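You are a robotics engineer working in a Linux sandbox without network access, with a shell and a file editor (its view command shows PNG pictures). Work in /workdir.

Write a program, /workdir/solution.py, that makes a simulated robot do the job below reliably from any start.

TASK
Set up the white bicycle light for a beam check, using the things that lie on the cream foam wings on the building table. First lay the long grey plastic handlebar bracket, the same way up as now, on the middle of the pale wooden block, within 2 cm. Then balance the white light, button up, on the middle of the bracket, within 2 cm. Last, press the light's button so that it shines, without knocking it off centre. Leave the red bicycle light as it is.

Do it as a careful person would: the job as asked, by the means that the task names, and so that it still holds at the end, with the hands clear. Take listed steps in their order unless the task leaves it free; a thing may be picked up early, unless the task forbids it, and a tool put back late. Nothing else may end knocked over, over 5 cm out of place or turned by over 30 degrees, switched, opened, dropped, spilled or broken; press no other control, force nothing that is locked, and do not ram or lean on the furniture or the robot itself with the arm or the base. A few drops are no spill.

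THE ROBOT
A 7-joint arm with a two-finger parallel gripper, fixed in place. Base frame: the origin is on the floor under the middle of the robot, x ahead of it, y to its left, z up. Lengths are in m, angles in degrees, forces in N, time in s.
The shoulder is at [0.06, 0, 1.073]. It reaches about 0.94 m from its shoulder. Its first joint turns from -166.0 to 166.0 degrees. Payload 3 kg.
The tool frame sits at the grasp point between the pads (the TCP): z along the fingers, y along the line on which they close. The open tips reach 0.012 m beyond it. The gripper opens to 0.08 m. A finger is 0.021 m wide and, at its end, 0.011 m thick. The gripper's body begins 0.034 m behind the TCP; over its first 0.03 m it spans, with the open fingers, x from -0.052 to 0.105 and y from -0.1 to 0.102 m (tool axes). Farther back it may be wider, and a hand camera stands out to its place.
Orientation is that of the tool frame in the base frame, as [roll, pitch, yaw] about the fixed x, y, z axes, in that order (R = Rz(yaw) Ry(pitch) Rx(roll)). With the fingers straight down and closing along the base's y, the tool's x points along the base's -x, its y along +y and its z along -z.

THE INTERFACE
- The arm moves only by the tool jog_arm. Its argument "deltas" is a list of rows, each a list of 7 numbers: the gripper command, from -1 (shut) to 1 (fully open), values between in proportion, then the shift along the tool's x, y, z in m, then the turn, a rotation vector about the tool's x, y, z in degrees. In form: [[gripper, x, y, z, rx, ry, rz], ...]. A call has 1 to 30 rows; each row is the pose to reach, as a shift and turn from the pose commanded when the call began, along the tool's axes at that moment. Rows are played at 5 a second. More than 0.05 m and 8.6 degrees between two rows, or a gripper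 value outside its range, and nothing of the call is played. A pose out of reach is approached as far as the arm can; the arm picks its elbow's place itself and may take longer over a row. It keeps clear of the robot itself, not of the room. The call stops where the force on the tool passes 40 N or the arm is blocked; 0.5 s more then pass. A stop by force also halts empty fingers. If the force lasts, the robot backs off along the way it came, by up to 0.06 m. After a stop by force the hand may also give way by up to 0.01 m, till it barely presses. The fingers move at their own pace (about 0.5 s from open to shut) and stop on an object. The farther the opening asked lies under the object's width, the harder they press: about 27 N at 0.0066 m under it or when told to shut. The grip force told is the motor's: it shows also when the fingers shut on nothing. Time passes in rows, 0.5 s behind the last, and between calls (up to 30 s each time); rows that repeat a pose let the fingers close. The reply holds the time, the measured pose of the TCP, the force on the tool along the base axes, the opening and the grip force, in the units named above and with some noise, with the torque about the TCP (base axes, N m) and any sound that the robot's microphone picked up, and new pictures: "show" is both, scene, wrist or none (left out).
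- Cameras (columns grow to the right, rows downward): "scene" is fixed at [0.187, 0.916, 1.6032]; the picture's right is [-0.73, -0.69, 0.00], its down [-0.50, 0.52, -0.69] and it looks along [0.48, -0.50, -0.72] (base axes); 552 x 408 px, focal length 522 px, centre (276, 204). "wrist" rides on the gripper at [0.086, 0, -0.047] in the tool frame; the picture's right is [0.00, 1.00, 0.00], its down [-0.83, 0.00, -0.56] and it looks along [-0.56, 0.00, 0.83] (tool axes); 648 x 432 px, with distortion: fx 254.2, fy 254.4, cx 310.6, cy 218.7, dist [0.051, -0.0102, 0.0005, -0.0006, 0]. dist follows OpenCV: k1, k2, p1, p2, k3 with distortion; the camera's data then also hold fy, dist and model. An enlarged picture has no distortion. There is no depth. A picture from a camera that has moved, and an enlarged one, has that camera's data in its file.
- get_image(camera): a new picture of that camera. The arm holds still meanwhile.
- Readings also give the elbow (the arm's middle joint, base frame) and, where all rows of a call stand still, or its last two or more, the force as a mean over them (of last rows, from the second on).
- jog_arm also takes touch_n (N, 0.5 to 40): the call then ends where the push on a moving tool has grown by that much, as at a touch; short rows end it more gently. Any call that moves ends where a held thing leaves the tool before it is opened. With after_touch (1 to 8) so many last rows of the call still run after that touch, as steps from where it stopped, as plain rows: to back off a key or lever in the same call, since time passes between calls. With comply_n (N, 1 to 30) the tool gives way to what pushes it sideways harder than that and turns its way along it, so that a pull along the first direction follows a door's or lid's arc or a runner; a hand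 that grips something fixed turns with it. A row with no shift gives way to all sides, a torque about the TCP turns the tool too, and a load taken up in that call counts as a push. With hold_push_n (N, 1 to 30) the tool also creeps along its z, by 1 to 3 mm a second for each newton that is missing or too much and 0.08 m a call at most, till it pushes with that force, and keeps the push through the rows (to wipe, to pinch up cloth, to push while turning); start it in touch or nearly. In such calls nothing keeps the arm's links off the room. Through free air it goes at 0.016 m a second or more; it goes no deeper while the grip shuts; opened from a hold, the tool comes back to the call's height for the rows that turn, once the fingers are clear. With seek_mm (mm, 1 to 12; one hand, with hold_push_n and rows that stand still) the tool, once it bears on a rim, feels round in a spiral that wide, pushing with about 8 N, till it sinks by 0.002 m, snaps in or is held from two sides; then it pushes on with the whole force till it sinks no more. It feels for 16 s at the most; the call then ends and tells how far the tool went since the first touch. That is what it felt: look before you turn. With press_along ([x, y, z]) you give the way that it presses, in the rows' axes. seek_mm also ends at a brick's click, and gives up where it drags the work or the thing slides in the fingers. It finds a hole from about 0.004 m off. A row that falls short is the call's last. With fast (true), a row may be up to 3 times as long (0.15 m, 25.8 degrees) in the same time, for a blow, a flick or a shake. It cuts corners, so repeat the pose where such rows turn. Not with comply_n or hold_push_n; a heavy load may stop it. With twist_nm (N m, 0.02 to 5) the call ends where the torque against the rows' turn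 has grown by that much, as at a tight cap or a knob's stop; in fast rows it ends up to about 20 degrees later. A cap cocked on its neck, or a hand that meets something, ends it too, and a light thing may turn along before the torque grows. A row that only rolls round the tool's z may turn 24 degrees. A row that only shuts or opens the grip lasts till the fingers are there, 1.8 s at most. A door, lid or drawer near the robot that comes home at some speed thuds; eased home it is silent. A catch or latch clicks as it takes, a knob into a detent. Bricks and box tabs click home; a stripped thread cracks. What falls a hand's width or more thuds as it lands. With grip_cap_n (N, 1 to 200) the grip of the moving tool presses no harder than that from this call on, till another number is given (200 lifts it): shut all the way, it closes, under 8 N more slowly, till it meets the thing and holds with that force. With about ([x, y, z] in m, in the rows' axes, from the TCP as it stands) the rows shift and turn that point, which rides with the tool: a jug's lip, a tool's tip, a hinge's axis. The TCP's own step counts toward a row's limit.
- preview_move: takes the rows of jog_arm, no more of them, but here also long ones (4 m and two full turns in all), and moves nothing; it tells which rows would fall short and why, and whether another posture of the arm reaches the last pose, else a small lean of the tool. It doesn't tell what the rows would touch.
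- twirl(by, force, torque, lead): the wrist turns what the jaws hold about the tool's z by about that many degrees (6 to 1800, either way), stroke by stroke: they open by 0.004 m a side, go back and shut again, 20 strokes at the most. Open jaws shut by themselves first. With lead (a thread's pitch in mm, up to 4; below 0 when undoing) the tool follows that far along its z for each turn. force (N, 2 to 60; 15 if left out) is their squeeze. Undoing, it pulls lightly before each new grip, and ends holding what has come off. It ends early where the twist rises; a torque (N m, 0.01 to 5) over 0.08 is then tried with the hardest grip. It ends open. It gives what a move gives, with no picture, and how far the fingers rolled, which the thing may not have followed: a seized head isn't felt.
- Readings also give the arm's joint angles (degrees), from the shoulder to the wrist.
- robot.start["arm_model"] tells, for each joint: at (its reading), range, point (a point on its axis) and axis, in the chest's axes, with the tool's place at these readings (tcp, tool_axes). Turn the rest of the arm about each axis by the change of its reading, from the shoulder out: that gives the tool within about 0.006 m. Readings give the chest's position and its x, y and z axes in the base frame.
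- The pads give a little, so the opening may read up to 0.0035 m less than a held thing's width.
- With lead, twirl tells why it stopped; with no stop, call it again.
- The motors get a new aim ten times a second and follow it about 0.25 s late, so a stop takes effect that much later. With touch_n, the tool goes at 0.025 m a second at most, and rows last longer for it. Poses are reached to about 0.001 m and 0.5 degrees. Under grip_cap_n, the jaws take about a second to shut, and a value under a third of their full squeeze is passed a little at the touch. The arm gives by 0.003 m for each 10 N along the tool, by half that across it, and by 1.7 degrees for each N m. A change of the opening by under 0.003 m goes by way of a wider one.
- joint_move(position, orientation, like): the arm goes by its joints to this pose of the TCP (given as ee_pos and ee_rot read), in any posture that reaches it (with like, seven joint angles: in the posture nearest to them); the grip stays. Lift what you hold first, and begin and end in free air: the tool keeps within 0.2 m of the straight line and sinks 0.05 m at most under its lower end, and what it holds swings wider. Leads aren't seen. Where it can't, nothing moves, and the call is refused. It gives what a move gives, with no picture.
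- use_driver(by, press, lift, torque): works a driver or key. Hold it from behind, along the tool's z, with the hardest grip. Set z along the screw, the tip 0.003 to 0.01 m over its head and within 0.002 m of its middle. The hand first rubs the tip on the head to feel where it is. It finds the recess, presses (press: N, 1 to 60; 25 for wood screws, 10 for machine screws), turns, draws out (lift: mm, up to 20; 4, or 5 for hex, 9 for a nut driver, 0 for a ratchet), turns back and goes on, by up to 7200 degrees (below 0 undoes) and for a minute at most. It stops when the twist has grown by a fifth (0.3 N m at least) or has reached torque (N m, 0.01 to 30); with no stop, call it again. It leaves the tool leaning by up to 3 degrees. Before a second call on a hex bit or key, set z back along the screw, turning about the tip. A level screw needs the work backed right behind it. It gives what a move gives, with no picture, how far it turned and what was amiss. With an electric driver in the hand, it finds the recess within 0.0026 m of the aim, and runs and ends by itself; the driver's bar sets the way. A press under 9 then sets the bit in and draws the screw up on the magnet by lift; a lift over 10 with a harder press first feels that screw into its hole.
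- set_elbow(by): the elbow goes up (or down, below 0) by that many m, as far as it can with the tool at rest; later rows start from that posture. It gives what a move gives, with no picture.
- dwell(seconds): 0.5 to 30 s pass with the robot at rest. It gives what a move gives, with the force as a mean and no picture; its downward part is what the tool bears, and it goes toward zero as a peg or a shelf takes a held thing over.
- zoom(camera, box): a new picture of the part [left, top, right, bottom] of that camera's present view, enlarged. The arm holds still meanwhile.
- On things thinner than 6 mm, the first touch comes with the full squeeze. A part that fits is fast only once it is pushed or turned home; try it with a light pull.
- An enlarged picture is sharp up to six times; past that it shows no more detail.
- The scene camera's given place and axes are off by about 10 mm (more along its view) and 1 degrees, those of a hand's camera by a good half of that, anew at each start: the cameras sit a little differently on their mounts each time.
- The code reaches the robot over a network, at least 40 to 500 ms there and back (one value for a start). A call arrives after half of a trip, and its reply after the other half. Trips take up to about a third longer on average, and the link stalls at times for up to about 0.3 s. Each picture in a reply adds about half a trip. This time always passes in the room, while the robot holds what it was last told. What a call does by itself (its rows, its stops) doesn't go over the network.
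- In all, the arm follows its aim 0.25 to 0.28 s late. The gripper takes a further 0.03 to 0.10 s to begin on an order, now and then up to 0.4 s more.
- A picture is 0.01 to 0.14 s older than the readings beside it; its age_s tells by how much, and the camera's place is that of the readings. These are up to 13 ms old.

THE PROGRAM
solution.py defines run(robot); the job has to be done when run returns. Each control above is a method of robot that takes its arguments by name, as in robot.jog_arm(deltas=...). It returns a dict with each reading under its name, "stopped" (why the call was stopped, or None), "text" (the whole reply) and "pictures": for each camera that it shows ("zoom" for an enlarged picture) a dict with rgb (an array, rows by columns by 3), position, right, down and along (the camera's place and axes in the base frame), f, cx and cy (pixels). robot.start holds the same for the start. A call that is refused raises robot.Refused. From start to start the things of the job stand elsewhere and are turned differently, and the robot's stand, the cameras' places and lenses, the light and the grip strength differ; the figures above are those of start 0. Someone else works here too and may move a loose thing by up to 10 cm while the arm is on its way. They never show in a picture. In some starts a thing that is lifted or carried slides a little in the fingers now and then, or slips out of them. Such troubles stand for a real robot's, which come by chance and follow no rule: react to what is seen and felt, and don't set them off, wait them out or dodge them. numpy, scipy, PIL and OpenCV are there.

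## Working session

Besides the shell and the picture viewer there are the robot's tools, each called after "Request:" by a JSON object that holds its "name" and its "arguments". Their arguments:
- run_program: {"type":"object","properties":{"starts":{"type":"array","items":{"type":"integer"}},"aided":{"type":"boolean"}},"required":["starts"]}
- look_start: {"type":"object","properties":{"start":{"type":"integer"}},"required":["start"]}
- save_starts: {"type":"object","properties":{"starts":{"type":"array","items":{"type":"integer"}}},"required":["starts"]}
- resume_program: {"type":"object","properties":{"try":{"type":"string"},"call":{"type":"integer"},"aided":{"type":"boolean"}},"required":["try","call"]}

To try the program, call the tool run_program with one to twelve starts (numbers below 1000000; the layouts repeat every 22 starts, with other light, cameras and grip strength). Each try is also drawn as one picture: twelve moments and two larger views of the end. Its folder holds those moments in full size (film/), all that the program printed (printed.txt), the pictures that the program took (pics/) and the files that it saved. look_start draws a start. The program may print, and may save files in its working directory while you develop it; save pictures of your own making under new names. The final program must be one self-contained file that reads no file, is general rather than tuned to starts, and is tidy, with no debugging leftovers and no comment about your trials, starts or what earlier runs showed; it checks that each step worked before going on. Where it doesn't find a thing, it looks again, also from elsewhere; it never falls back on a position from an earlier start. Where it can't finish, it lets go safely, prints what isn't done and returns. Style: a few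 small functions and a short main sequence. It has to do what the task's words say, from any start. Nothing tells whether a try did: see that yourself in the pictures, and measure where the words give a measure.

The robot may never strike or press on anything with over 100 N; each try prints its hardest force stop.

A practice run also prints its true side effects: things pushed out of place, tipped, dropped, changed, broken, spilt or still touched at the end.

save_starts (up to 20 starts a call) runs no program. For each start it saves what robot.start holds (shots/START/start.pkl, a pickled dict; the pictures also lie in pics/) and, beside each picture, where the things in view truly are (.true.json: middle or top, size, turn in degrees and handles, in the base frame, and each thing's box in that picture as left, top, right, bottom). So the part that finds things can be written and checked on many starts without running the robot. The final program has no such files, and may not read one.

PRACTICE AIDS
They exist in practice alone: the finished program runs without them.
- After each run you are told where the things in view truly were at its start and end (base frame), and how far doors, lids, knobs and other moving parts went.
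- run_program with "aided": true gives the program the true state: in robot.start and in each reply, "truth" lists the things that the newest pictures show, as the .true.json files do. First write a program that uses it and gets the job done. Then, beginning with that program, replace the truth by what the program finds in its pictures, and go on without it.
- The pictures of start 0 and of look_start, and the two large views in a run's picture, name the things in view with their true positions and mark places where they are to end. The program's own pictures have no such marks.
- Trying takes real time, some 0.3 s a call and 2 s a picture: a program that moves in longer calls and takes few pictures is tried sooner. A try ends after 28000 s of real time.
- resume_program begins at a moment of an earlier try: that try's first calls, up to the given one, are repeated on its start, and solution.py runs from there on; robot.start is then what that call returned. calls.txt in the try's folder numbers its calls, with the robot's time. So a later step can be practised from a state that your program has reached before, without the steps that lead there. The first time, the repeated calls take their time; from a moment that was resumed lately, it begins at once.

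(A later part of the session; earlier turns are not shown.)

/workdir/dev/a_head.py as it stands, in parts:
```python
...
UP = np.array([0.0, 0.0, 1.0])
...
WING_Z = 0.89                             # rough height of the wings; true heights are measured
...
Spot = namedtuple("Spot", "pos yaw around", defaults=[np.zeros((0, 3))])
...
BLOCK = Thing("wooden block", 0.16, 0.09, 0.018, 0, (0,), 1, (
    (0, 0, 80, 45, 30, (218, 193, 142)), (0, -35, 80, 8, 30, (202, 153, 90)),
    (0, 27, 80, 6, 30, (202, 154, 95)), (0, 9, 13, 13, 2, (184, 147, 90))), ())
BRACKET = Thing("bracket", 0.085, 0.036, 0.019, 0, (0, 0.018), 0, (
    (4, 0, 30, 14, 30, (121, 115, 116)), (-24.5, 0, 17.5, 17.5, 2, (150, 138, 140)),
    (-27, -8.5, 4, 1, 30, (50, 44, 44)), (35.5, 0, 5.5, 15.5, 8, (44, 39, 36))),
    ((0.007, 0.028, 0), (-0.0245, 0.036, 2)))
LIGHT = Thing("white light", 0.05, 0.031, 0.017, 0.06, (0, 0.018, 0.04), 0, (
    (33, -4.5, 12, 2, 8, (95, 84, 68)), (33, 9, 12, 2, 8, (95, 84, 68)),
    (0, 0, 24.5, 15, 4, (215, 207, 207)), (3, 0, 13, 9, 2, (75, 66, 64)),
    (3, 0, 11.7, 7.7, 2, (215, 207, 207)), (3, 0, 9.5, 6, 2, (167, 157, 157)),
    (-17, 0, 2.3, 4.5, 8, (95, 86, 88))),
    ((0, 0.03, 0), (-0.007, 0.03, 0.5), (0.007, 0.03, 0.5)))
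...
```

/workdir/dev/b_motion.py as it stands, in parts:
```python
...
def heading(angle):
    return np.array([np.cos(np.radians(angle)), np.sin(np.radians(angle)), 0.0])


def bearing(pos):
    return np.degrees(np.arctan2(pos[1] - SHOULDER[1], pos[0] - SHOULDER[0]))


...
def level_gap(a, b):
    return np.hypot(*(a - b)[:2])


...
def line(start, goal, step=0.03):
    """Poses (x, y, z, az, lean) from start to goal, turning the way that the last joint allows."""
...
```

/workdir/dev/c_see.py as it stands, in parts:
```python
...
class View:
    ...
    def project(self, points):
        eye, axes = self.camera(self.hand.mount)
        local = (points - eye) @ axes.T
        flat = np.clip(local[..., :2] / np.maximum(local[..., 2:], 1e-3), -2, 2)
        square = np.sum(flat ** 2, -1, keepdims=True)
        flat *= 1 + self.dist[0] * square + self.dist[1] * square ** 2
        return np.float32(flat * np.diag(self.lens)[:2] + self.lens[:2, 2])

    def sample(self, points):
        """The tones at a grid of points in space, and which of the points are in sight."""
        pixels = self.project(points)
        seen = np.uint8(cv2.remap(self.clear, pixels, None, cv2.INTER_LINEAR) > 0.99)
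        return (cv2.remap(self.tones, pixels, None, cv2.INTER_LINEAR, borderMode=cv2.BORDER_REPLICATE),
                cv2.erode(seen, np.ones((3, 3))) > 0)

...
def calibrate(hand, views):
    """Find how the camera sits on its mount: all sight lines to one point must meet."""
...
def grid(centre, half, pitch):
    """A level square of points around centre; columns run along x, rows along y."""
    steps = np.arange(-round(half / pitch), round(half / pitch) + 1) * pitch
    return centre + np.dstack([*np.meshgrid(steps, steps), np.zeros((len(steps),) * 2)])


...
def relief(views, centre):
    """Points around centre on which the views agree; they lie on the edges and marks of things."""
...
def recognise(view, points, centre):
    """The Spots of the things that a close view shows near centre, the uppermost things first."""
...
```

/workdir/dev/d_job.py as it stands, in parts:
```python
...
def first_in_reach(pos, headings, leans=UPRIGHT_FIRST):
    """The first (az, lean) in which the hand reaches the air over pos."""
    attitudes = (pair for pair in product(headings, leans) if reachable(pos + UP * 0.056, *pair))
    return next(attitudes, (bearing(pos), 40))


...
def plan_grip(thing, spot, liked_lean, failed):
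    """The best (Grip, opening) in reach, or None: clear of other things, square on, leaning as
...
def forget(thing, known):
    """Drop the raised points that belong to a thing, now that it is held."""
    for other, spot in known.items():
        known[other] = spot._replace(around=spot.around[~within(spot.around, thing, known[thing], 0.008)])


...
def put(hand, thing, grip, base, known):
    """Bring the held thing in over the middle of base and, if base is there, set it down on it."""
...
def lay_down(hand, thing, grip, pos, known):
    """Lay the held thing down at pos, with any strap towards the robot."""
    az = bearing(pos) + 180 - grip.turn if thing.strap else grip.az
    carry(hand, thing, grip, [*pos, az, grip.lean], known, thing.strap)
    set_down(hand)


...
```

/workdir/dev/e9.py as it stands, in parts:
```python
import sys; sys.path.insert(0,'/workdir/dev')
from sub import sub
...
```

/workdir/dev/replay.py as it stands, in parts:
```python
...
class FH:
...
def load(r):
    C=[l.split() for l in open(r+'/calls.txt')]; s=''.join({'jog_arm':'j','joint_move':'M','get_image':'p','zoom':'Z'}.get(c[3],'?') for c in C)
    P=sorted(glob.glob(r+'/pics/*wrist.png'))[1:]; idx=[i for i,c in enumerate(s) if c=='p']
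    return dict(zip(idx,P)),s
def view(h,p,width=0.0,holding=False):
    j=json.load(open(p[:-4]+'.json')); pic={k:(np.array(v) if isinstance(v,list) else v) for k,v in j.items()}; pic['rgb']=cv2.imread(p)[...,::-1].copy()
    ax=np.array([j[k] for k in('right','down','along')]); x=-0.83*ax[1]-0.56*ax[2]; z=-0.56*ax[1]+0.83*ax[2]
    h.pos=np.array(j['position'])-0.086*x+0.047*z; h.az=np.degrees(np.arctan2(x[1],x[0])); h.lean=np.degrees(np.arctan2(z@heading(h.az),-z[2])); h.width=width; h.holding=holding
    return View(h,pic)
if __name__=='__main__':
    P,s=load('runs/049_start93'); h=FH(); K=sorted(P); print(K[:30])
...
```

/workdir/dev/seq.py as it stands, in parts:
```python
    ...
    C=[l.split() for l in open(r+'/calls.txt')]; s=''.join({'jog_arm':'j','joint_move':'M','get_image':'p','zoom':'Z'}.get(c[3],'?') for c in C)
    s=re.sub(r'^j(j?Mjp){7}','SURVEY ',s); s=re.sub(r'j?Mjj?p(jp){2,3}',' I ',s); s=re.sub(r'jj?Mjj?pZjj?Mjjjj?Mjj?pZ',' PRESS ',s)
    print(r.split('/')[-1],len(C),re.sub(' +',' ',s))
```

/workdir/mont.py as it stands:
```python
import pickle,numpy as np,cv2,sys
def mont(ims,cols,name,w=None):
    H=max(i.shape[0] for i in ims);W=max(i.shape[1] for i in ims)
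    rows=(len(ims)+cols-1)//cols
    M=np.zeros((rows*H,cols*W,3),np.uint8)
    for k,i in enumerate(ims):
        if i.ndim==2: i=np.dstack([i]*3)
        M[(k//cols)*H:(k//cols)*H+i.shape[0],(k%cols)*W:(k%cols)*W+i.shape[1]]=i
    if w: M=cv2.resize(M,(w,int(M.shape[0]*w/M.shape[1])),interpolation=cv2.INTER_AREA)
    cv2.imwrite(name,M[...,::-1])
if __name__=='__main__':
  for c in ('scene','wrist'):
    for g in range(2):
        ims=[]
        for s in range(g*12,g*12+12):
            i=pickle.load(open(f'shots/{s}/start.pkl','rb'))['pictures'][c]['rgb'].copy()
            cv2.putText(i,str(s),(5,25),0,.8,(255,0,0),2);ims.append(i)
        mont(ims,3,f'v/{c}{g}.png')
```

View /workdir/v/m1.png

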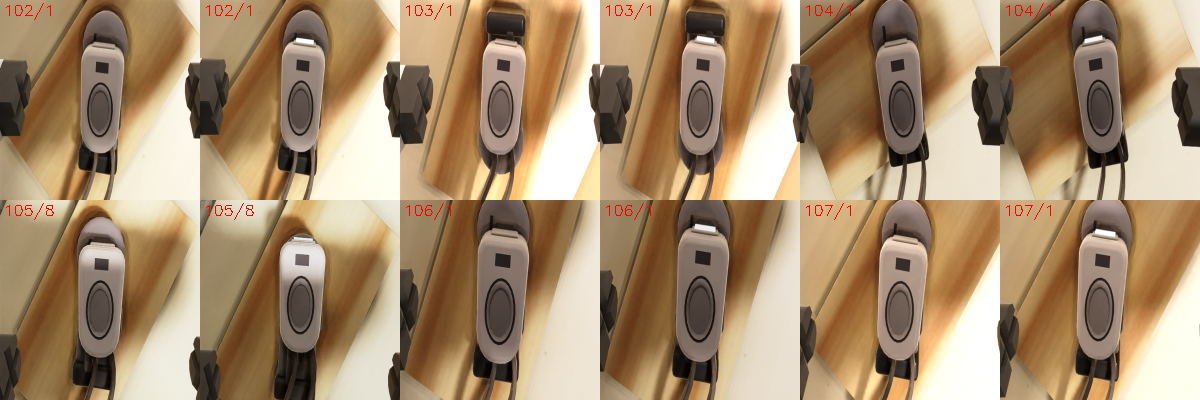

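View /workdir/v/m.png

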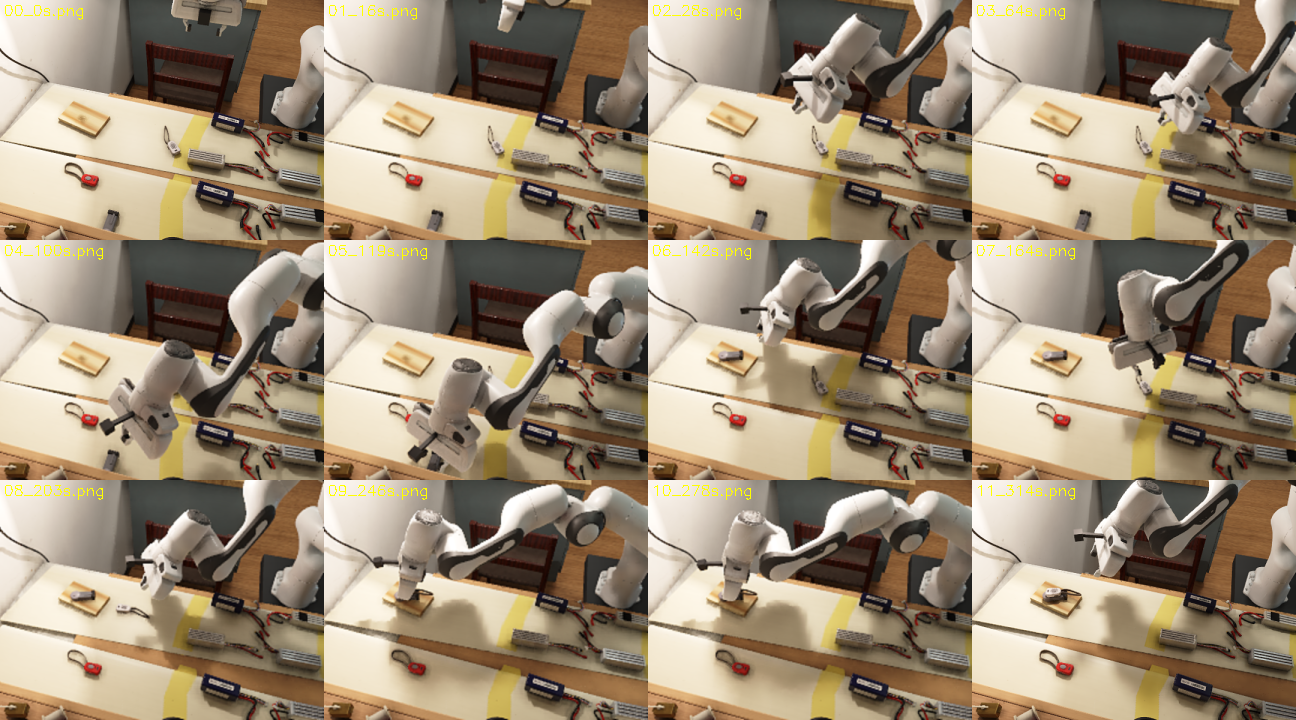

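```bash
cd /workdir; cat > dev/routes.py <<'E'
# replay the first looks of clean runs, plan the light's first carry, draw it on the survey mosaic
import sys,re,pickle,os; sys.path.insert(0,'/workdir/dev')
from replay import *
from mont import mont
def prepare(r):
    f='/workdir/dev/rt_%s.pkl'%r.split('/')[-1]
    P,s=load(r); K=sorted(P); h=FH(); V=[view(h,P[k]) for k in K[:7]]
    groups=[[i for i in range(m.start(),m.end()) if s[i]=='p'] for m in re.finditer(r'Mjj?p(jp){2,3}',s)][:3]
    if os.path.exists(f):
        h.mount,kn=pickle.load(open(f,'rb')); h.views=V+[view(h,P[k]) for g in groups[:2] for k in g]
        return h,{t:Spot(*kn[t.name]) for t in (BLOCK,LIGHT,BRACKET) if t.name in kn}
    calibrate(h,V); known={}
    for g in groups:
        W=[view(h,P[k]) for k in g]; calibrate(h,W); c=W[0].eye*[1,1,0]+heading(bearing(W[0].eye))*0.015+UP*0.91
        known.update({t:sp for t,sp in recognise(W[0],relief(W,c),c).items() if level_gap(sp.pos,c)<0.07})
    pickle.dump((h.mount,{t.name:tuple(sp) for t,sp in known.items()}),open(f,'wb')); return h,known
def plan(r):
    h,known=prepare(r)
    if LIGHT not in known or BLOCK not in known: return None
    b=known[BLOCK]; known[BRACKET]=Spot(b.pos+UP*.019,int(bearing(b.pos))-5+180,b.around); goal=known[BRACKET].pos
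    grip,_=plan_grip(LIGHT,known[LIGHT],first_in_reach(goal+UP*.02,[bearing(goal)])[1],[]); forget(LIGHT,known)
    h.pos,h.az,h.lean,h.holding=grip.pos,grip.az,grip.lean,True; h.pose=np.array([*grip.pos,grip.az,grip.lean]); paths=[]
    def follow(p,**o): paths.append(np.array([h.pose,*p])); h.holding=False
    h.follow=follow; d=level_gap(grip.pos,goal)
    if not grip.turn and d>0.15: S.lay_down(h,LIGHT,grip,goal+(grip.pos-goal)*0.17/d,known)
    else: S.put(h,LIGHT,grip,BRACKET,known)
    p=paths[0]; c=(grip.pos+goal)/2*[1,1,0]+UP*WING_Z; G=grid(c,0.26,0.0016); ims=[]
    for v in h.views[:7]:
        px=v.project(G); im=cv2.remap(v.picture['rgb'],px,None,cv2.INTER_LINEAR).astype(float); im[~v.sample(G)[1]]=np.nan; ims.append(im)
    im=np.uint8(np.nan_to_num(np.nanmedian(ims,0))).copy(); to=lambda q:tuple(np.int32((q[:2]-G[0,0,:2])/0.0016).tolist())
    for q in p:
        col=(0,160,0) if q[2]<grip.pos[2]+0.04 else (255,140,0) if q[2]<0.965 else (255,0,0)
        cv2.line(im,to(q),to(q[:3]+heading(q[3]+grip.turn)*0.078),col,1)
    im=im[::-1].copy(); cv2.putText(im,'%s t%d n%d hi%d z%.3f'%(r.split('start')[1],grip.turn,len(p),(p[:,2]>0.96).sum(),p[:,2].max()),(3,15),0,.5,(0,0,255),2); return im
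if __name__=='__main__':
    import warnings; warnings.simplefilter('ignore')
    from multiprocessing import Pool
    R=[glob.glob('/workdir/runs/0[45]*_start%s'%a)[-1] for a in sys.argv[1:]]
    mont([i for i in Pool(2).map(plan,R) if i is not None],4,'/workdir/v/m.png')
E
time python3 dev/routes.py 107 97 106 91
```

```text
multiprocessing.pool.RemoteTraceback: 
"""
Traceback (most recent call last):
  File "/workdir/dev/routes.py", line 26, in plan
    else: S.put(h,LIGHT,grip,BRACKET,known)
          ~~~~~^^^^^^^^^^^^^^^^^^^^^^^^^^^^
  File "/workdir/solution.py", line 783, in put
    found_again = any(level_gap(old, spot.pos) < 0.005 for old in hand.missed)
                                                                  ^^^^^^^^^^^
AttributeError: 'FH' object has no attribute 'missed'
"""

The above exception was the direct cause of the following exception:

Traceback (most recent call last):
  File "/workdir/dev/routes.py", line 39, in <module>
    mont([i for i in Pool(2).map(plan,R) if i is not None],4,'/workdir/v/m.png')
                     ~~~~~~~~~~~^^^^^^^^
AttributeError: 'FH' object has no attribute 'missed'

real	1m14.676s
user	2m18.957s
sys	0m2.892s
```

View /workdir/v/m.png

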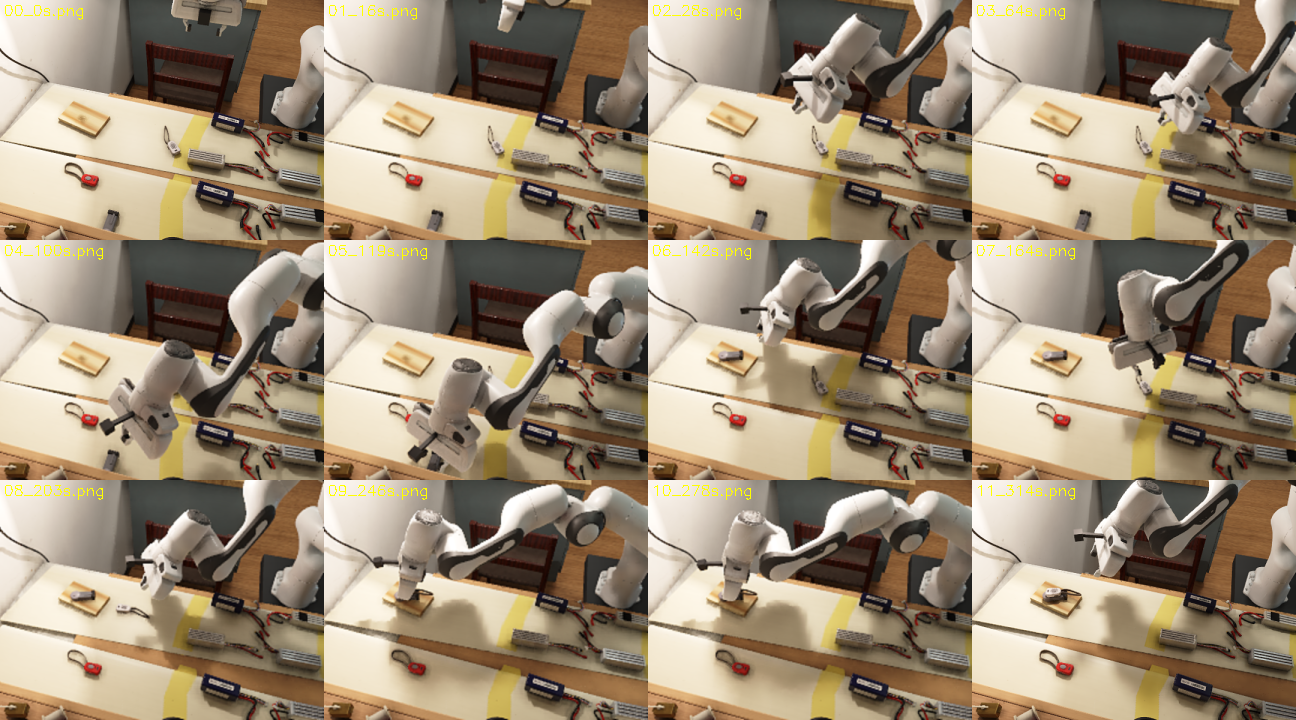

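```bash
cd /workdir && ls && ls dev && cat fin.sh mk.sh && cmp solution.py final_v4.py && echo same
```

```text
dev
dev_bak1
dev_bak2
dev_bak3
dev_bak4
dev_bak5
dev_bak6
e.sh
f.sh
fin.sh
final_v1.py
final_v2.py
final_v3.py
final_v4.py
g.sh
m.py
mk.sh
mk_aided.sh
mont.py
pics
runs
shots
solution.py
start0
tab.py
tab2.py
v
a_head.py
b_motion.py
c_see.py
c_truth.py
d_job.py
e1.py
e2.py
e3.py
e4.py
e5.py
e6.py
e7.py
e8.py
e9.py
evs.pkl
evs.py
evs2.py
evs3.py
evs4.py
evs5.py
evs6.py
evs7.py
geo.py
lens.pkl
lens.py
lens2.py
lens3.py
lib0.py
lib1.py
logp.py
mkset.py
mounts.pkl
off.py
p_match.py
p_things.py
p_view.py
rel.py
replay.py
routes.py
rows.pkl
rt_049_start91.pkl
rt_051_start97.pkl
rt_052_start106.pkl
rt_052_start107.pkl
seq.py
set.pkl
steps.py
sub.py
t.py
t1.py
t10.py
t11.py
t12.py
t13.py
t14.py
t15.py
t16.py
t17.py
t18.py
t19.py
t2.py
t20.py
t21.py
t22.py
t23.py
t24.py
t25.py
t26.py
t3.py
t30.py
t31.py
t32.py
t33.py
t34.py
t35.py
t36.py
t37.py
t38.py
t39.py
t4.py
t5.py
t6.py
t7.py
t8.py
t9.py
x1.py
x10.py
x2.py
x3.py
x4.py
x5.py
x5c.py
x6.py
x7.py
x8.py
x9.py
z_log.py
cd /workdir; cat dev/a_head.py dev/b_motion.py dev/c_see.py dev/d_job.py > solution.py; python3 -c "import solution"; awk 'length>110{print FNR": "length}' solution.py; wc -l solution.py
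cd /workdir; cat dev/a_head.py dev/b_motion.py dev/c_see.py dev/d_job.py dev/z_log.py > solution.py; python3 -c "import ast;ast.parse(open('solution.py').read())"
same
```

```bash
cd /workdir && cat dev/a_head.py dev/b_motion.py
```

```text
"""Lay the bracket on the wooden block, balance the white light on it and switch the light on."""
from collections import namedtuple
from functools import cache, cached_property
from itertools import chain, combinations, product

import cv2
import numpy as np
from scipy.ndimage import maximum_filter1d
from scipy.optimize import least_squares
from scipy.spatial.transform import Rotation

UP = np.array([0.0, 0.0, 1.0])
SHOULDER = np.array([0.06, 0.0, 1.073])
CAMERA = np.array([0.086, 0.0, -0.047])   # hand camera in the tool frame
CAMERA_DOWN = 34                          # the lean at which that camera looks straight down
WING_Z = 0.89                             # rough height of the wings; true heights are measured
TRAVEL_Z = 1.0                            # the hand passes over everything on the wings here
PIVOT = 25                                # how far a held thing may tilt between the pads
UPRIGHT_FIRST = sorted(range(-14, 41, 2), key=abs)   # the leans for fingertip work
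SURVEY = ((25, 0.6, 0, 16), (0, 0.57, -80, 30), (-25, 0.6, 0, 16),   # (swing, reach, turn, lean)
          (-28, 0.71, 0, 42), (-9, 0.72, 0, 42), (9, 0.72, 0, 42), (28, 0.71, 0, 42))

# A Spot is the middle of a thing's top, the heading of its length, and raised points around it.
Spot = namedtuple("Spot", "pos yaw around", defaults=[np.zeros((0, 3))])
# A Grip is a hand pose, the width gripped, how far the thing's middle lies ahead of the TCP,
# and the thing's heading from the hand's.
Grip = namedtuple("Grip", "pos az lean width ahead turn")

# A Thing's look from above is painted on the wing's colour as patches, in mm: (x, y, half length,
# half width, squareness, colour). It rests on the wing or at one of its other levels. Its grips
# are places for the fingers: (distance along it, width, dislike).
Thing = namedtuple("Thing", "name length width height strap levels tone patches grips")
WING = (222, 212, 188)
BLOCK = Thing("wooden block", 0.16, 0.09, 0.018, 0, (0,), 1, (
    (0, 0, 80, 45, 30, (218, 193, 142)), (0, -35, 80, 8, 30, (202, 153, 90)),
    (0, 27, 80, 6, 30, (202, 154, 95)), (0, 9, 13, 13, 2, (184, 147, 90))), ())
BRACKET = Thing("bracket", 0.085, 0.036, 0.019, 0, (0, 0.018), 0, (
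    (4, 0, 30, 14, 30, (121, 115, 116)), (-24.5, 0, 17.5, 17.5, 2, (150, 138, 140)),
    (-27, -8.5, 4, 1, 30, (50, 44, 44)), (35.5, 0, 5.5, 15.5, 8, (44, 39, 36))),
    ((0.007, 0.028, 0), (-0.0245, 0.036, 2)))
LIGHT = Thing("white light", 0.05, 0.031, 0.017, 0.06, (0, 0.018, 0.04), 0, (
    (33, -4.5, 12, 2, 8, (95, 84, 68)), (33, 9, 12, 2, 8, (95, 84, 68)),
    (0, 0, 24.5, 15, 4, (215, 207, 207)), (3, 0, 13, 9, 2, (75, 66, 64)),
    (3, 0, 11.7, 7.7, 2, (215, 207, 207)), (3, 0, 9.5, 6, 2, (167, 157, 157)),
    (-17, 0, 2.3, 4.5, 8, (95, 86, 88))),
    ((0, 0.03, 0), (-0.007, 0.03, 0.5), (0.007, 0.03, 0.5)))
# The light on either of its sides, with its button to the left (1) or right (-1) of its length.
TIPPED = {side: Thing("white light on its side", 0.05, 0.02, 0.031, 0, (0, 0.018), 0, (
    (0, 0, 24.5, 8.2, 8, (215, 207, 207)), (7.5, -3.5 * side, 7.3, 3.6, 6, (115, 98, 84))), ())
    for side in (1, -1)}
BUTTON, LENS = 0.003, -0.0265             # along the light, from its middle


class Unfinished(Exception):
    """The job cannot go on."""


# ---------------------------------------------------------------- arm
# An attitude of the hand is (az, lean): the heading of its camera side, and how far the fingers
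# point that way from straight down. The fingers always close along a level line.

def heading(angle):
    return np.array([np.cos(np.radians(angle)), np.sin(np.radians(angle)), 0.0])


def bearing(pos):
    return np.degrees(np.arctan2(pos[1] - SHOULDER[1], pos[0] - SHOULDER[0]))


def radius(pos):
    return np.hypot(*(pos - SHOULDER)[:2])


def level_gap(a, b):
    return np.hypot(*(a - b)[:2])


def wrap(angle, low=-180.0):
    return (angle - low) % 360 + low


def attitude(az, lean):
    return Rotation.from_euler("xyz", [180, -lean, az], degrees=True)


def reachable(pos, az, lean):
    """Whether the arm is long enough for this pose and its last joint turns far enough."""
    axis = attitude(az, lean).apply(UP)
    wrist = pos - 0.207 * axis - SHOULDER
    along = wrist @ axis
    stretch = np.hypot(along, np.linalg.norm(wrist - along * axis) - 0.088)
    return stretch < 0.7145 and not 22 < wrap(az - bearing(pos)) < 80


def tip_drop(lean):
    """How far the fingertips reach below the TCP."""
    return 0.013 * np.cos(np.radians(lean)) + 0.0105 * abs(np.sin(np.radians(lean)))


def posture(model, pos, az, lean):
    """Joint angles for a pose, with the elbow up and every joint off its stops."""
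    joints = list(zip(np.array(model["point"]) + UP * SHOULDER[2], np.array(model["axis"])))
    tool = Rotation.from_matrix(np.transpose(model["tool_axes"]))

    def miss(angles):
        tcp, turn = np.array(model["tcp"]) + UP * SHOULDER[2], tool
        for (point, axis), change in list(zip(joints, angles - model["at"]))[::-1]:
            step = Rotation.from_rotvec(axis * change, degrees=True)
            tcp, turn = point + step.apply(tcp - point), step * turn
        twist = (turn * attitude(az, lean).inv()).as_rotvec(degrees=True)
        return [*(tcp - pos) * 1000, *twist, angles[2] / 100]

    low, high = np.transpose(model["range"]) + [[4], [-4]]
    low[3] = 27
    seed = [bearing(pos), 25, 0, 95, 0, 60 - lean, wrap(bearing(pos) - az - 180, -230)]
    return least_squares(miss, np.clip(seed, low + 1, high - 1), bounds=(low, high), max_nfev=40).x


def line(start, goal, step=0.03):
    """Poses (x, y, z, az, lean) from start to goal, turning the way that the last joint allows."""
    start, goal = np.array(start, float), np.array(goal, float)
    twists = [wrap(pose[3] - bearing(pose[:3]), -309) for pose in (start, goal)]
    goal[3] = start[3] + twists[1] - twists[0] + wrap(bearing(goal[:3]) - bearing(start[:3]))
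    span = goal - start
    count = int(max(np.linalg.norm(span[:3]) / step, np.hypot(*span[3:]) / 7.5)) + 1
    return list(np.linspace(start, goal, count + 1)[1:])


def overhead(pos, height):
    """The point at this height over pos; drawn in far out, where reach ends and furniture stands."""
    inward = np.clip(radius(pos) - 0.72, 0, height - pos[2])
    return pos + UP * (height - pos[2]) - heading(bearing(pos)) * inward


class Hand:
    """The robot's hand, moved in the base frame."""

    def __init__(self, robot):
        self.robot, self.reply, self.opening = robot, robot.start, 0.08
        self.mount = np.zeros(6)   # error of the hand camera: shift and turn in its own axes
        self.views = []            # the first pictures, from which that error is found
        self.dropped = False       # whether the thing last held slipped out
        self.sources = {}          # where a thing was first picked up
        self.missed = []           # where a thing could not be set down

    pos = property(lambda self: np.array(self.reply["ee_pos"]))
    az = property(lambda self: self.reply["ee_rot"][2])
    lean = property(lambda self: -self.reply["ee_rot"][1])
    pose = property(lambda self: np.array([*self.pos, self.az, self.lean]))
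    width = property(lambda self: self.reply["grip_width"])
    holding = property(lambda self: self.opening == 0 and self.width > 0.01)

    def offsets(self, poses):
        """The shifts and turns, in the tool's own axes, that lead to the poses."""
        back = Rotation.from_euler("xyz", self.reply["ee_rot"], degrees=True).inv()
        return np.array([[*back.apply(pose[:3] - self.pos),
                          *(back * attitude(*pose[3:])).as_rotvec(degrees=True)] for pose in poses])

    def jog(self, offsets, **options):
        rows = np.insert(offsets, 0, self.opening / 0.04 - 1, axis=1)
        self.reply = self.robot.jog_arm(deltas=rows.tolist(), **options)

    def follow(self, path, **options):
        """Pass through the poses; True if nothing stopped the hand."""
        path = [*path, path[-1]]
        for first in range(0, len(path), 30):
            part, held = path[first:first + 30], self.holding
            lead_in = self.offsets(part)[0]
            if np.linalg.norm(lead_in[3:]) > 8.5:   # a stop has left the hand askew
                self.jog(np.linspace(0, lead_in, 12), **options)
            self.jog(self.offsets(part), **options)
            if held:
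                self.dropped = not self.holding
            if self.reply["stopped"] or np.linalg.norm(self.pos - part[-1][:3]) > 0.012:
                return False
        return True

    def move(self, pos, step=0.03, **options):
        return self.follow(line(self.pose, [*pos, self.az, self.lean], step), **options)

    def feel(self, pos, force=4.0, step=0.005):
        """Go slowly to pos; True if the hand got there without touching anything."""
        return self.move(pos, step, touch_n=force)

    def open_to(self, opening):
        self.opening = opening
        self.jog(np.zeros((3, 6)))

    def travel(self, pos, az, lean):
        """Rise towards the robot, cross over the things and come down to pos from the same side."""
        height = max(TRAVEL_Z, pos[2])
        if self.pos[2] < height - 0.015:
            self.move(overhead(self.pos, height))
        over = overhead(pos, height)
        like = posture(self.robot.start["arm_model"], over, az, lean)
        try:
            self.reply = self.robot.joint_move(position=over.tolist(), like=like.tolist(),
                                               orientation=[180, float(-lean), float(wrap(az))])
        except self.robot.Refused:
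            self.follow(line(self.pose, [*over, az, lean]))
        return level_gap(self.pos, over) < 0.03 and self.follow(line(self.pose, [*pos, az, lean]))
```

```bash
cd /workdir && cat dev/c_see.py
```

```text
# ---------------------------------------------------------------- pictures

def tones(rgb):
    """Brightness, warmth and greenness, in a form that exposure and colour cast only shift."""
    red, green, blue = np.moveaxis(np.log(np.float32(rgb) + 40), -1, 0)
    return np.dstack([(red + green + blue) / 3, 1.5 * (red - blue), 1.5 * (2 * green - red - blue)])


class View:
    """A picture from the hand camera, with the fingers and what they hold masked out."""

    def __init__(self, hand, picture):
        self.hand, self.picture, self.tones = hand, picture, tones(picture["rgb"])
        self.lens = np.array([[picture["f"], 0, picture["cx"]],
                              [0, picture.get("fy", picture["f"]), picture["cy"]], [0, 0, 1]])
        self.dist = np.array(picture.get("dist", np.zeros(5)), float)
        hulls = [[(x, side * (hand.width / 2 + y), z) for x in (-0.013, 0.013) for y, z in
                  ((-0.002, 0.014), (0.014, 0.014), (0.034, -0.03), (-0.002, -0.03))] for side in (-1, 1)]
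        if hand.holding:
            hulls.append(list(product((-0.045, 0.045), (-0.018, 0.018), (-0.006, 0.014))))
        self.hulls = [hand.pos + attitude(hand.az, hand.lean).apply(hull) for hull in hulls]

    eye = property(lambda self: self.camera(self.hand.mount)[0])
    clear = cached_property(lambda self: self.mask(7))

    def mask(self, margin):
        """One at the pixels that show the room, zero at and near those that show the hand."""
        clear = np.ones(self.tones.shape[:2], np.float32)
        for hull in self.hulls:
            cv2.fillConvexPoly(clear, cv2.convexHull(np.int32(self.project(hull))), 0)
        clear[-20:] = 0
        return cv2.erode(clear, np.ones((margin, margin)))

    def camera(self, mount):
        """The camera's place and its axes (rows), corrected for how it sits on its mount."""
        axes = np.array([self.picture[name] for name in ("right", "down", "along")])
        return (self.picture["position"] + mount[:3] @ axes,
                Rotation.from_rotvec(mount[3:]).as_matrix() @ axes)

    def project(self, points):
        eye, axes = self.camera(self.hand.mount)
        local = (points - eye) @ axes.T
        flat = np.clip(local[..., :2] / np.maximum(local[..., 2:], 1e-3), -2, 2)
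        square = np.sum(flat ** 2, -1, keepdims=True)
        flat *= 1 + self.dist[0] * square + self.dist[1] * square ** 2
        return np.float32(flat * np.diag(self.lens)[:2] + self.lens[:2, 2])

    def sample(self, points):
        """The tones at a grid of points in space, and which of the points are in sight."""
        pixels = self.project(points)
        seen = np.uint8(cv2.remap(self.clear, pixels, None, cv2.INTER_LINEAR) > 0.99)
        return (cv2.remap(self.tones, pixels, None, cv2.INTER_LINEAR, borderMode=cv2.BORDER_REPLICATE),
                cv2.erode(seen, np.ones((3, 3))) > 0)

    @cached_property
    def features(self):
        """Sight lines, in the camera's axes, to distinct points, and codes to recognise them by."""
        sift = cv2.SIFT_create(1500, contrastThreshold=0.015)
        keys, codes = sift.detectAndCompute(self.picture["rgb"], np.uint8(self.mask(45)))
        if len(keys) < 2:
            return np.zeros((2, 3)), np.zeros((2, 128), np.float32)
        flat = cv2.undistortPoints(np.array([key.pt for key in keys]), self.lens, self.dist)[:, 0]
        return np.c_[flat, np.ones(len(flat))], codes


def look(hand):
    return View(hand, hand.robot.get_image(camera="wrist")["pictures"]["wrist"])


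def look_from(hand, eye, az, lean=CAMERA_DOWN):
    """Take a picture with the camera at eye; far out, the hand feels its way there."""
    pos = eye - attitude(az, lean).apply(CAMERA)
    beyond = max(0, radius(eye) - 0.8)
    hand.travel(pos - heading(bearing(eye)) * beyond, az, lean)
    if beyond:
        hand.feel(pos, 8, step=0.02)
    return look(hand)


def calibrate(hand, views):
    """Find how the camera sits on its mount: all sight lines to one point must meet."""
    if len(hand.views) >= 13:
        return
    hand.views += views
    pairs = []
    for one, two in combinations(hand.views, 2):
        (rays1, codes1), (rays2, codes2) = one.features, two.features
        good = [best for best, second in cv2.BFMatcher().knnMatch(codes1, codes2, k=2)
                if best.distance < 0.75 * second.distance]
        pairs.append((one, rays1[[m.queryIdx for m in good]], two, rays2[[m.trainIdx for m in good]]))

    def misses(mount):
        for one, rays1, two, rays2 in pairs:
            (eye1, axes1), (eye2, axes2) = one.camera(mount), two.camera(mount)
            normal1, normal2 = np.cross(eye2 - eye1, rays1 @ axes1), np.cross(eye2 - eye1, rays2 @ axes2)
            scale = np.sqrt(np.sum(normal1 ** 2 + normal2 ** 2, 1) + 1e-6)
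            yield np.sum(normal1 * (rays2 @ axes2), 1) / scale

    spread = np.repeat([0.01, 0.02], 3)
    for noise in (0.015, 0.005, 0.002):
        fit = least_squares(lambda x: np.concatenate([*misses(x * spread), x * noise]) / noise,
                            hand.mount / spread, loss="cauchy", max_nfev=25)
        hand.mount = fit.x * spread


# ---------------------------------------------------------------- finding things

def grid(centre, half, pitch):
    """A level square of points around centre; columns run along x, rows along y."""
    steps = np.arange(-round(half / pitch), round(half / pitch) + 1) * pitch
    return centre + np.dstack([*np.meshgrid(steps, steps), np.zeros((len(steps),) * 2)])


def within(points, thing, spot, margin=0.0):
    """Which points lie over the thing's footprint, widened by margin."""
    along, across = ((points - spot.pos) @ heading(spot.yaw + turn) for turn in (0, 90))
    return (abs(along) < thing.length / 2 + margin) & (abs(across) < thing.width / 2 + margin)


def edges(image):
    """The direction of the edge at each pixel, whichever side is the darker; zero where it is plain."""
    image = cv2.GaussianBlur(image, None, 0.7)
    dx, dy = (cv2.Sobel(image, cv2.CV_32F, *order, scale=1 / 8) for order in ((1, 0), (0, 1)))
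    strength = np.sum(dx * dx + dy * dy, -1) + 0.02 ** 2
    return np.dstack([np.sum(dx * dx - dy * dy, -1), np.sum(2 * dx * dy, -1)]) / strength[..., None]


@cache
def portrait(thing, yaw, pitch):
    """The thing as seen from above at this heading: its tones, its edges and its inner part."""
    fine = cv2.resize(grid(np.zeros(3), thing.length * 0.65, pitch) * 1000, None, fx=3, fy=3)
    x, y = fine @ heading(yaw), fine @ heading(yaw + 90)
    rgb = np.zeros_like(fine) + WING
    for middle_x, middle_y, half_x, half_y, power, colour in thing.patches:
        rgb[abs((x - middle_x) / half_x) ** power + abs((y - middle_y) / half_y) ** power < 1] = colour
    image = tones(cv2.resize(rgb, None, fx=1 / 3, fy=1 / 3, interpolation=cv2.INTER_AREA))
    inner = cv2.erode(np.uint8(np.any(rgb != WING, -1)), np.ones((9, 9)))[1::3, 1::3] > 0
    return image, edges(image), inner


def outline_match(field, bare, outline):
    """What share of an outline's uncovered edges is present, for each place it may take."""
    power = np.sum(outline ** 2, -1)
    expected = power.sum() if bare.all() else cv2.matchTemplate(np.float32(bare), power, cv2.TM_CCORR)
    return cv2.matchTemplate(field, outline, cv2.TM_CCORR) / np.maximum(expected, 0.45 * power.sum())


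def match(view, thing, centre, half, pitch, yaws, cover=(), count=1):
    """The best few places for the thing in a level square, as (likeness up to 1, Spot)."""
    size = len(portrait(thing, 0, pitch)[0])
    points = grid(centre, half + size // 2 * pitch, pitch)
    image, seen = view.sample(points)
    bare = np.ones_like(seen)
    for other, spot in cover:
        bare &= ~within(points, other, spot, 0.003)
    usable = seen & (cv2.erode(np.uint8(bare), np.ones((3, 3))) > 0)
    field = edges(image) * usable[..., None]
    votes = np.array([outline_match(field, bare, portrait(thing, yaw % 360, pitch)[1]) for yaw in yaws])
    found = []
    for _ in range(count):
        turn, row, column = np.unravel_index(votes.argmax(), votes.shape)
        window = np.s_[row:row + size, column:column + size]
        model, _, inner = portrait(thing, yaws[turn] % 360, pitch)
        outline = votes.max()
        shown, painted = (cv2.GaussianBlur(tone, None, 0.0009 / pitch)[inner & usable[window]][:, thing.tone]
                          for tone in (image[window], model))
        pattern = 0
        if len(shown) > inner.sum() / 5:
            pattern = 2 * np.cov(shown, painted)[0, 1] / (shown.var() + painted.var() + 1e-6)
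        found.append((min(outline, pattern + 0.25), Spot(points[window][size // 2, size // 2], yaws[turn])))
        alike = abs(wrap(np.array(yaws) - yaws[turn])) < 90
        votes[alike, max(row - 6, 0):row + 7, max(column - 6, 0):column + 7] = 0
    return found


def likest(matches):
    return max(matches, key=lambda found: found[0])


def refine(view, thing, spot, half, cover=()):
    """The closest match near a spot, as (likeness, Spot)."""
    yaws = range(spot.yaw - 10, spot.yaw + 11, 2)
    return match(view, thing, spot.pos, half, thing.width / 45, yaws, cover)[0]


def relief(views, centre):
    """Points around centre on which the views agree; they lie on the edges and marks of things."""
    eye = views[0].eye
    rays = (grid(np.array([*centre[:2], WING_Z]), 0.18, 0.0014) - eye) / (WING_Z - eye[2])
    heights, scores = WING_Z + np.arange(-0.024, 0.07, 0.002), []
    for height in heights:
        samples = [view.sample(eye + rays * (height - eye[2])) for view in views]
        marks = [((image - cv2.blur(image, (7, 7)))[..., 0] * seen, seen) for image, seen in samples]
        shared = sum(2 * a * b for (a, _), (b, _) in combinations(marks, 2))
        energy = sum(a * a * b_seen + b * b * a_seen for (a, a_seen), (b, b_seen) in combinations(marks, 2))
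        scores.append(cv2.blur(shared, (7, 7)) / (cv2.blur(energy, (7, 7)) + 3e-4))
    best, height = np.max(scores, 0), heights[np.argmax(scores, 0)]
    rival = np.max(scores, 0, where=abs(heights[:, None, None] - height) > 0.007, initial=0)
    sure = (best > 0.7) & (best > rival + 0.2) & (height < heights[-3])
    sure = cv2.erode(np.uint8(sure), np.ones((3, 3))) > 0
    return (eye + rays * (height[..., None] - eye[2]))[::2, ::2][sure[::2, ::2]]


def guesses(view, thing, centre, cover=()):
    """Rough matches near centre, at each of the levels on which the thing may rest."""
    tops = [np.array([*centre[:2], WING_Z + level + thing.height]) for level in thing.levels]
    return [found for top in tops
            for found in match(view, thing, top, 0.13, thing.width / 22, range(0, 360, 8), cover, 8)]


def locate(view, points, thing, spot, cover=()):
    """The close match for a guess, at the height that the relief's points give: (likeness, Spot)."""
    own = within(points, thing, spot, -0.002)
    for other, place in cover:
        own &= ~within(points, other, place, 0.005)
    if own.sum() < 5:
        return 0, spot
    ray = spot.pos - view.eye
    pos = view.eye + ray * (np.median(points[own, 2]) - view.eye[2]) / ray[2]
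    return refine(view, thing, Spot(pos, spot.yaw), thing.width / 6, cover)


def recognise(view, points, centre):
    """The Spots of the things that a close view shows near centre, the uppermost things first."""
    spots = {}
    for thing in (LIGHT, BRACKET, BLOCK):
        best = sorted(guesses(view, thing, centre, spots.items()), key=lambda found: -found[0])[:3]
        score, spot = likest(locate(view, points, thing, guess, spots.items()) for _, guess in best)
        if score > 0.6:
            spots[thing] = spot
    ground = min((spot.pos[2] - thing.height for thing, spot in spots.items()), default=0)
    raised = points[points[:, 2] > ground + 0.012]
    return {thing: spot._replace(around=raised[~within(raised, thing, spot, 0.006)])
            for thing, spot in spots.items()}


def on_its_side(views, points, centre):
    """The Spot of the light, headed the way its button faces, if it lies on its side near centre."""
    found = [(0.58, None)]
    for view, (side, thing) in product(views, TIPPED.items()):
        usual = np.median(view.tones, (0, 1))
        for _, guess in guesses(view, thing, centre):
            score, spot = locate(view, points, thing, guess)
            plain, _ = view.sample(grid(spot.pos - heading(spot.yaw) * 0.012, 0.004, 0.001))
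            bright, warm, green = np.median(plain, (0, 1)) - usual
            if bright > -0.45 and warm + green < -0.1:
                found.append((score, spot._replace(yaw=spot.yaw + 90 * side)))
    return likest(found)[1]


def inspect(hand, thing, pos):
    """Look at pos from straight above and from the sides; those views and the relief they show."""
    out = bearing(pos)
    eye = SHOULDER + heading(out) * np.clip(radius(pos) - 0.015, 0.51, 0.885)
    eye[2] = pos[2] + 0.15 + thing.length / 4
    views, top = [look_from(hand, eye, out)], hand.pos
    for side in (-150, 150) if radius(eye) > 0.75 else (-130, 0, 130):
        hand.move(top + heading(out + side) * 0.06)
        views.append(look(hand))
    calibrate(hand, views)
    return views, relief(views, pos)


def survey(hand, shift=0):
    """Overlapping pictures from high up, around the place that the scene camera watches."""
    scene = hand.robot.start["pictures"]["scene"]
    distance = (WING_Z - scene["position"][2]) / scene["along"][2]
    aim = shift + bearing(scene["position"] + scene["along"] * distance)
    hand.open_to(0)
    views = [look_from(hand, SHOULDER + heading(aim + swing) * reach + UP * 0.13, aim + swing + turn, lean)
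             for swing, reach, turn, lean in SURVEY]
    calibrate(hand, views)
    return views


def darkness(views, points):
    """For a grid of points, what share of the views shows the dark floor there and not a wing."""
    images, seen = map(np.array, zip(*(view.sample(points * [1, 1, 0] + UP * WING_Z) for view in views)))
    return np.sum(seen & (images[..., 0] < 4.9), 0) / (seen.sum(0) + 0.1)


def sightings(views, thing):
    """Places that look like the thing in the views that have them in sight, the likeliest first."""
    rated, pitch = [], thing.width / 20
    for view in views:
        below = np.array([*view.eye[:2], WING_Z + thing.height])
        for likeness, spot in match(view, thing, below, 0.27, pitch, range(0, 360, 10), count=24):
            if likeness < 0.35 or radius(spot.pos) > 1:
                continue
            yaws = range(spot.yaw - 10, spot.yaw + 11, 5)
            scores = [likest(match(other, thing, spot.pos, 0.012, pitch, yaws, count=2))[0]
                      for other in views if level_gap(other.eye, spot.pos) < 0.36
                      and other.sample(grid(spot.pos, thing.width / 2, 0.005))[1].all()]
            if scores and darkness(views, grid(spot.pos, 0.04, 0.01)).mean() < 0.6:
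                rated.append((np.mean(scores + [max(scores)]), spot.pos))
    places = []
    for score, pos in sorted(rated, key=lambda entry: -entry[0]):
        if score > 0.35 and all(level_gap(pos, place) > 0.05 for place in places):
            places.append(pos)
    return places[:3]


def still_there(hand, thing, spot, share):
    """Whether this share of the thing's outline, as far as it is in sight, lies where it did."""
    pitch = thing.width / 30
    outline = portrait(thing, spot.yaw % 360, pitch)[1]
    image, seen = look(hand).sample(grid(spot.pos, len(outline) // 2 * pitch + 0.005, pitch))
    return outline_match(edges(image) * seen[..., None], seen, outline).max() > share


def glow(hand, spot):
    """How bright it is in blue along the light's lens, against its body, in an enlarged view from
    above and a little in front."""
    eye = spot.pos + heading(spot.yaw) * (LENS - 0.04) + UP * 0.14
    eye -= heading(bearing(eye)) * max(0, radius(eye) - 0.925)
    hand.open_to(0.08)
    middle = np.clip(look_from(hand, eye, bearing(eye)).project(spot.pos), 80, (565, 350))
    box = np.int32([*middle - 80, *middle + 80]).tolist()
    view = View(hand, hand.robot.zoom(camera="wrist", box=box)["pictures"]["zoom"])
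    _, spot = refine(view, LIGHT, spot, 0.008)
    axes = np.array([heading(spot.yaw), heading(spot.yaw + 90), UP])
    lens = spot.pos + grid(np.array([LENS, 0, -0.006]), 0.006, 0.00025)[8:-8] @ axes
    blue = np.median(view.sample(lens)[0] @ [1, -1 / 3, 0], 0)
    return np.maximum(blue[:30] - np.median(blue[-12:]), -0.2)
```

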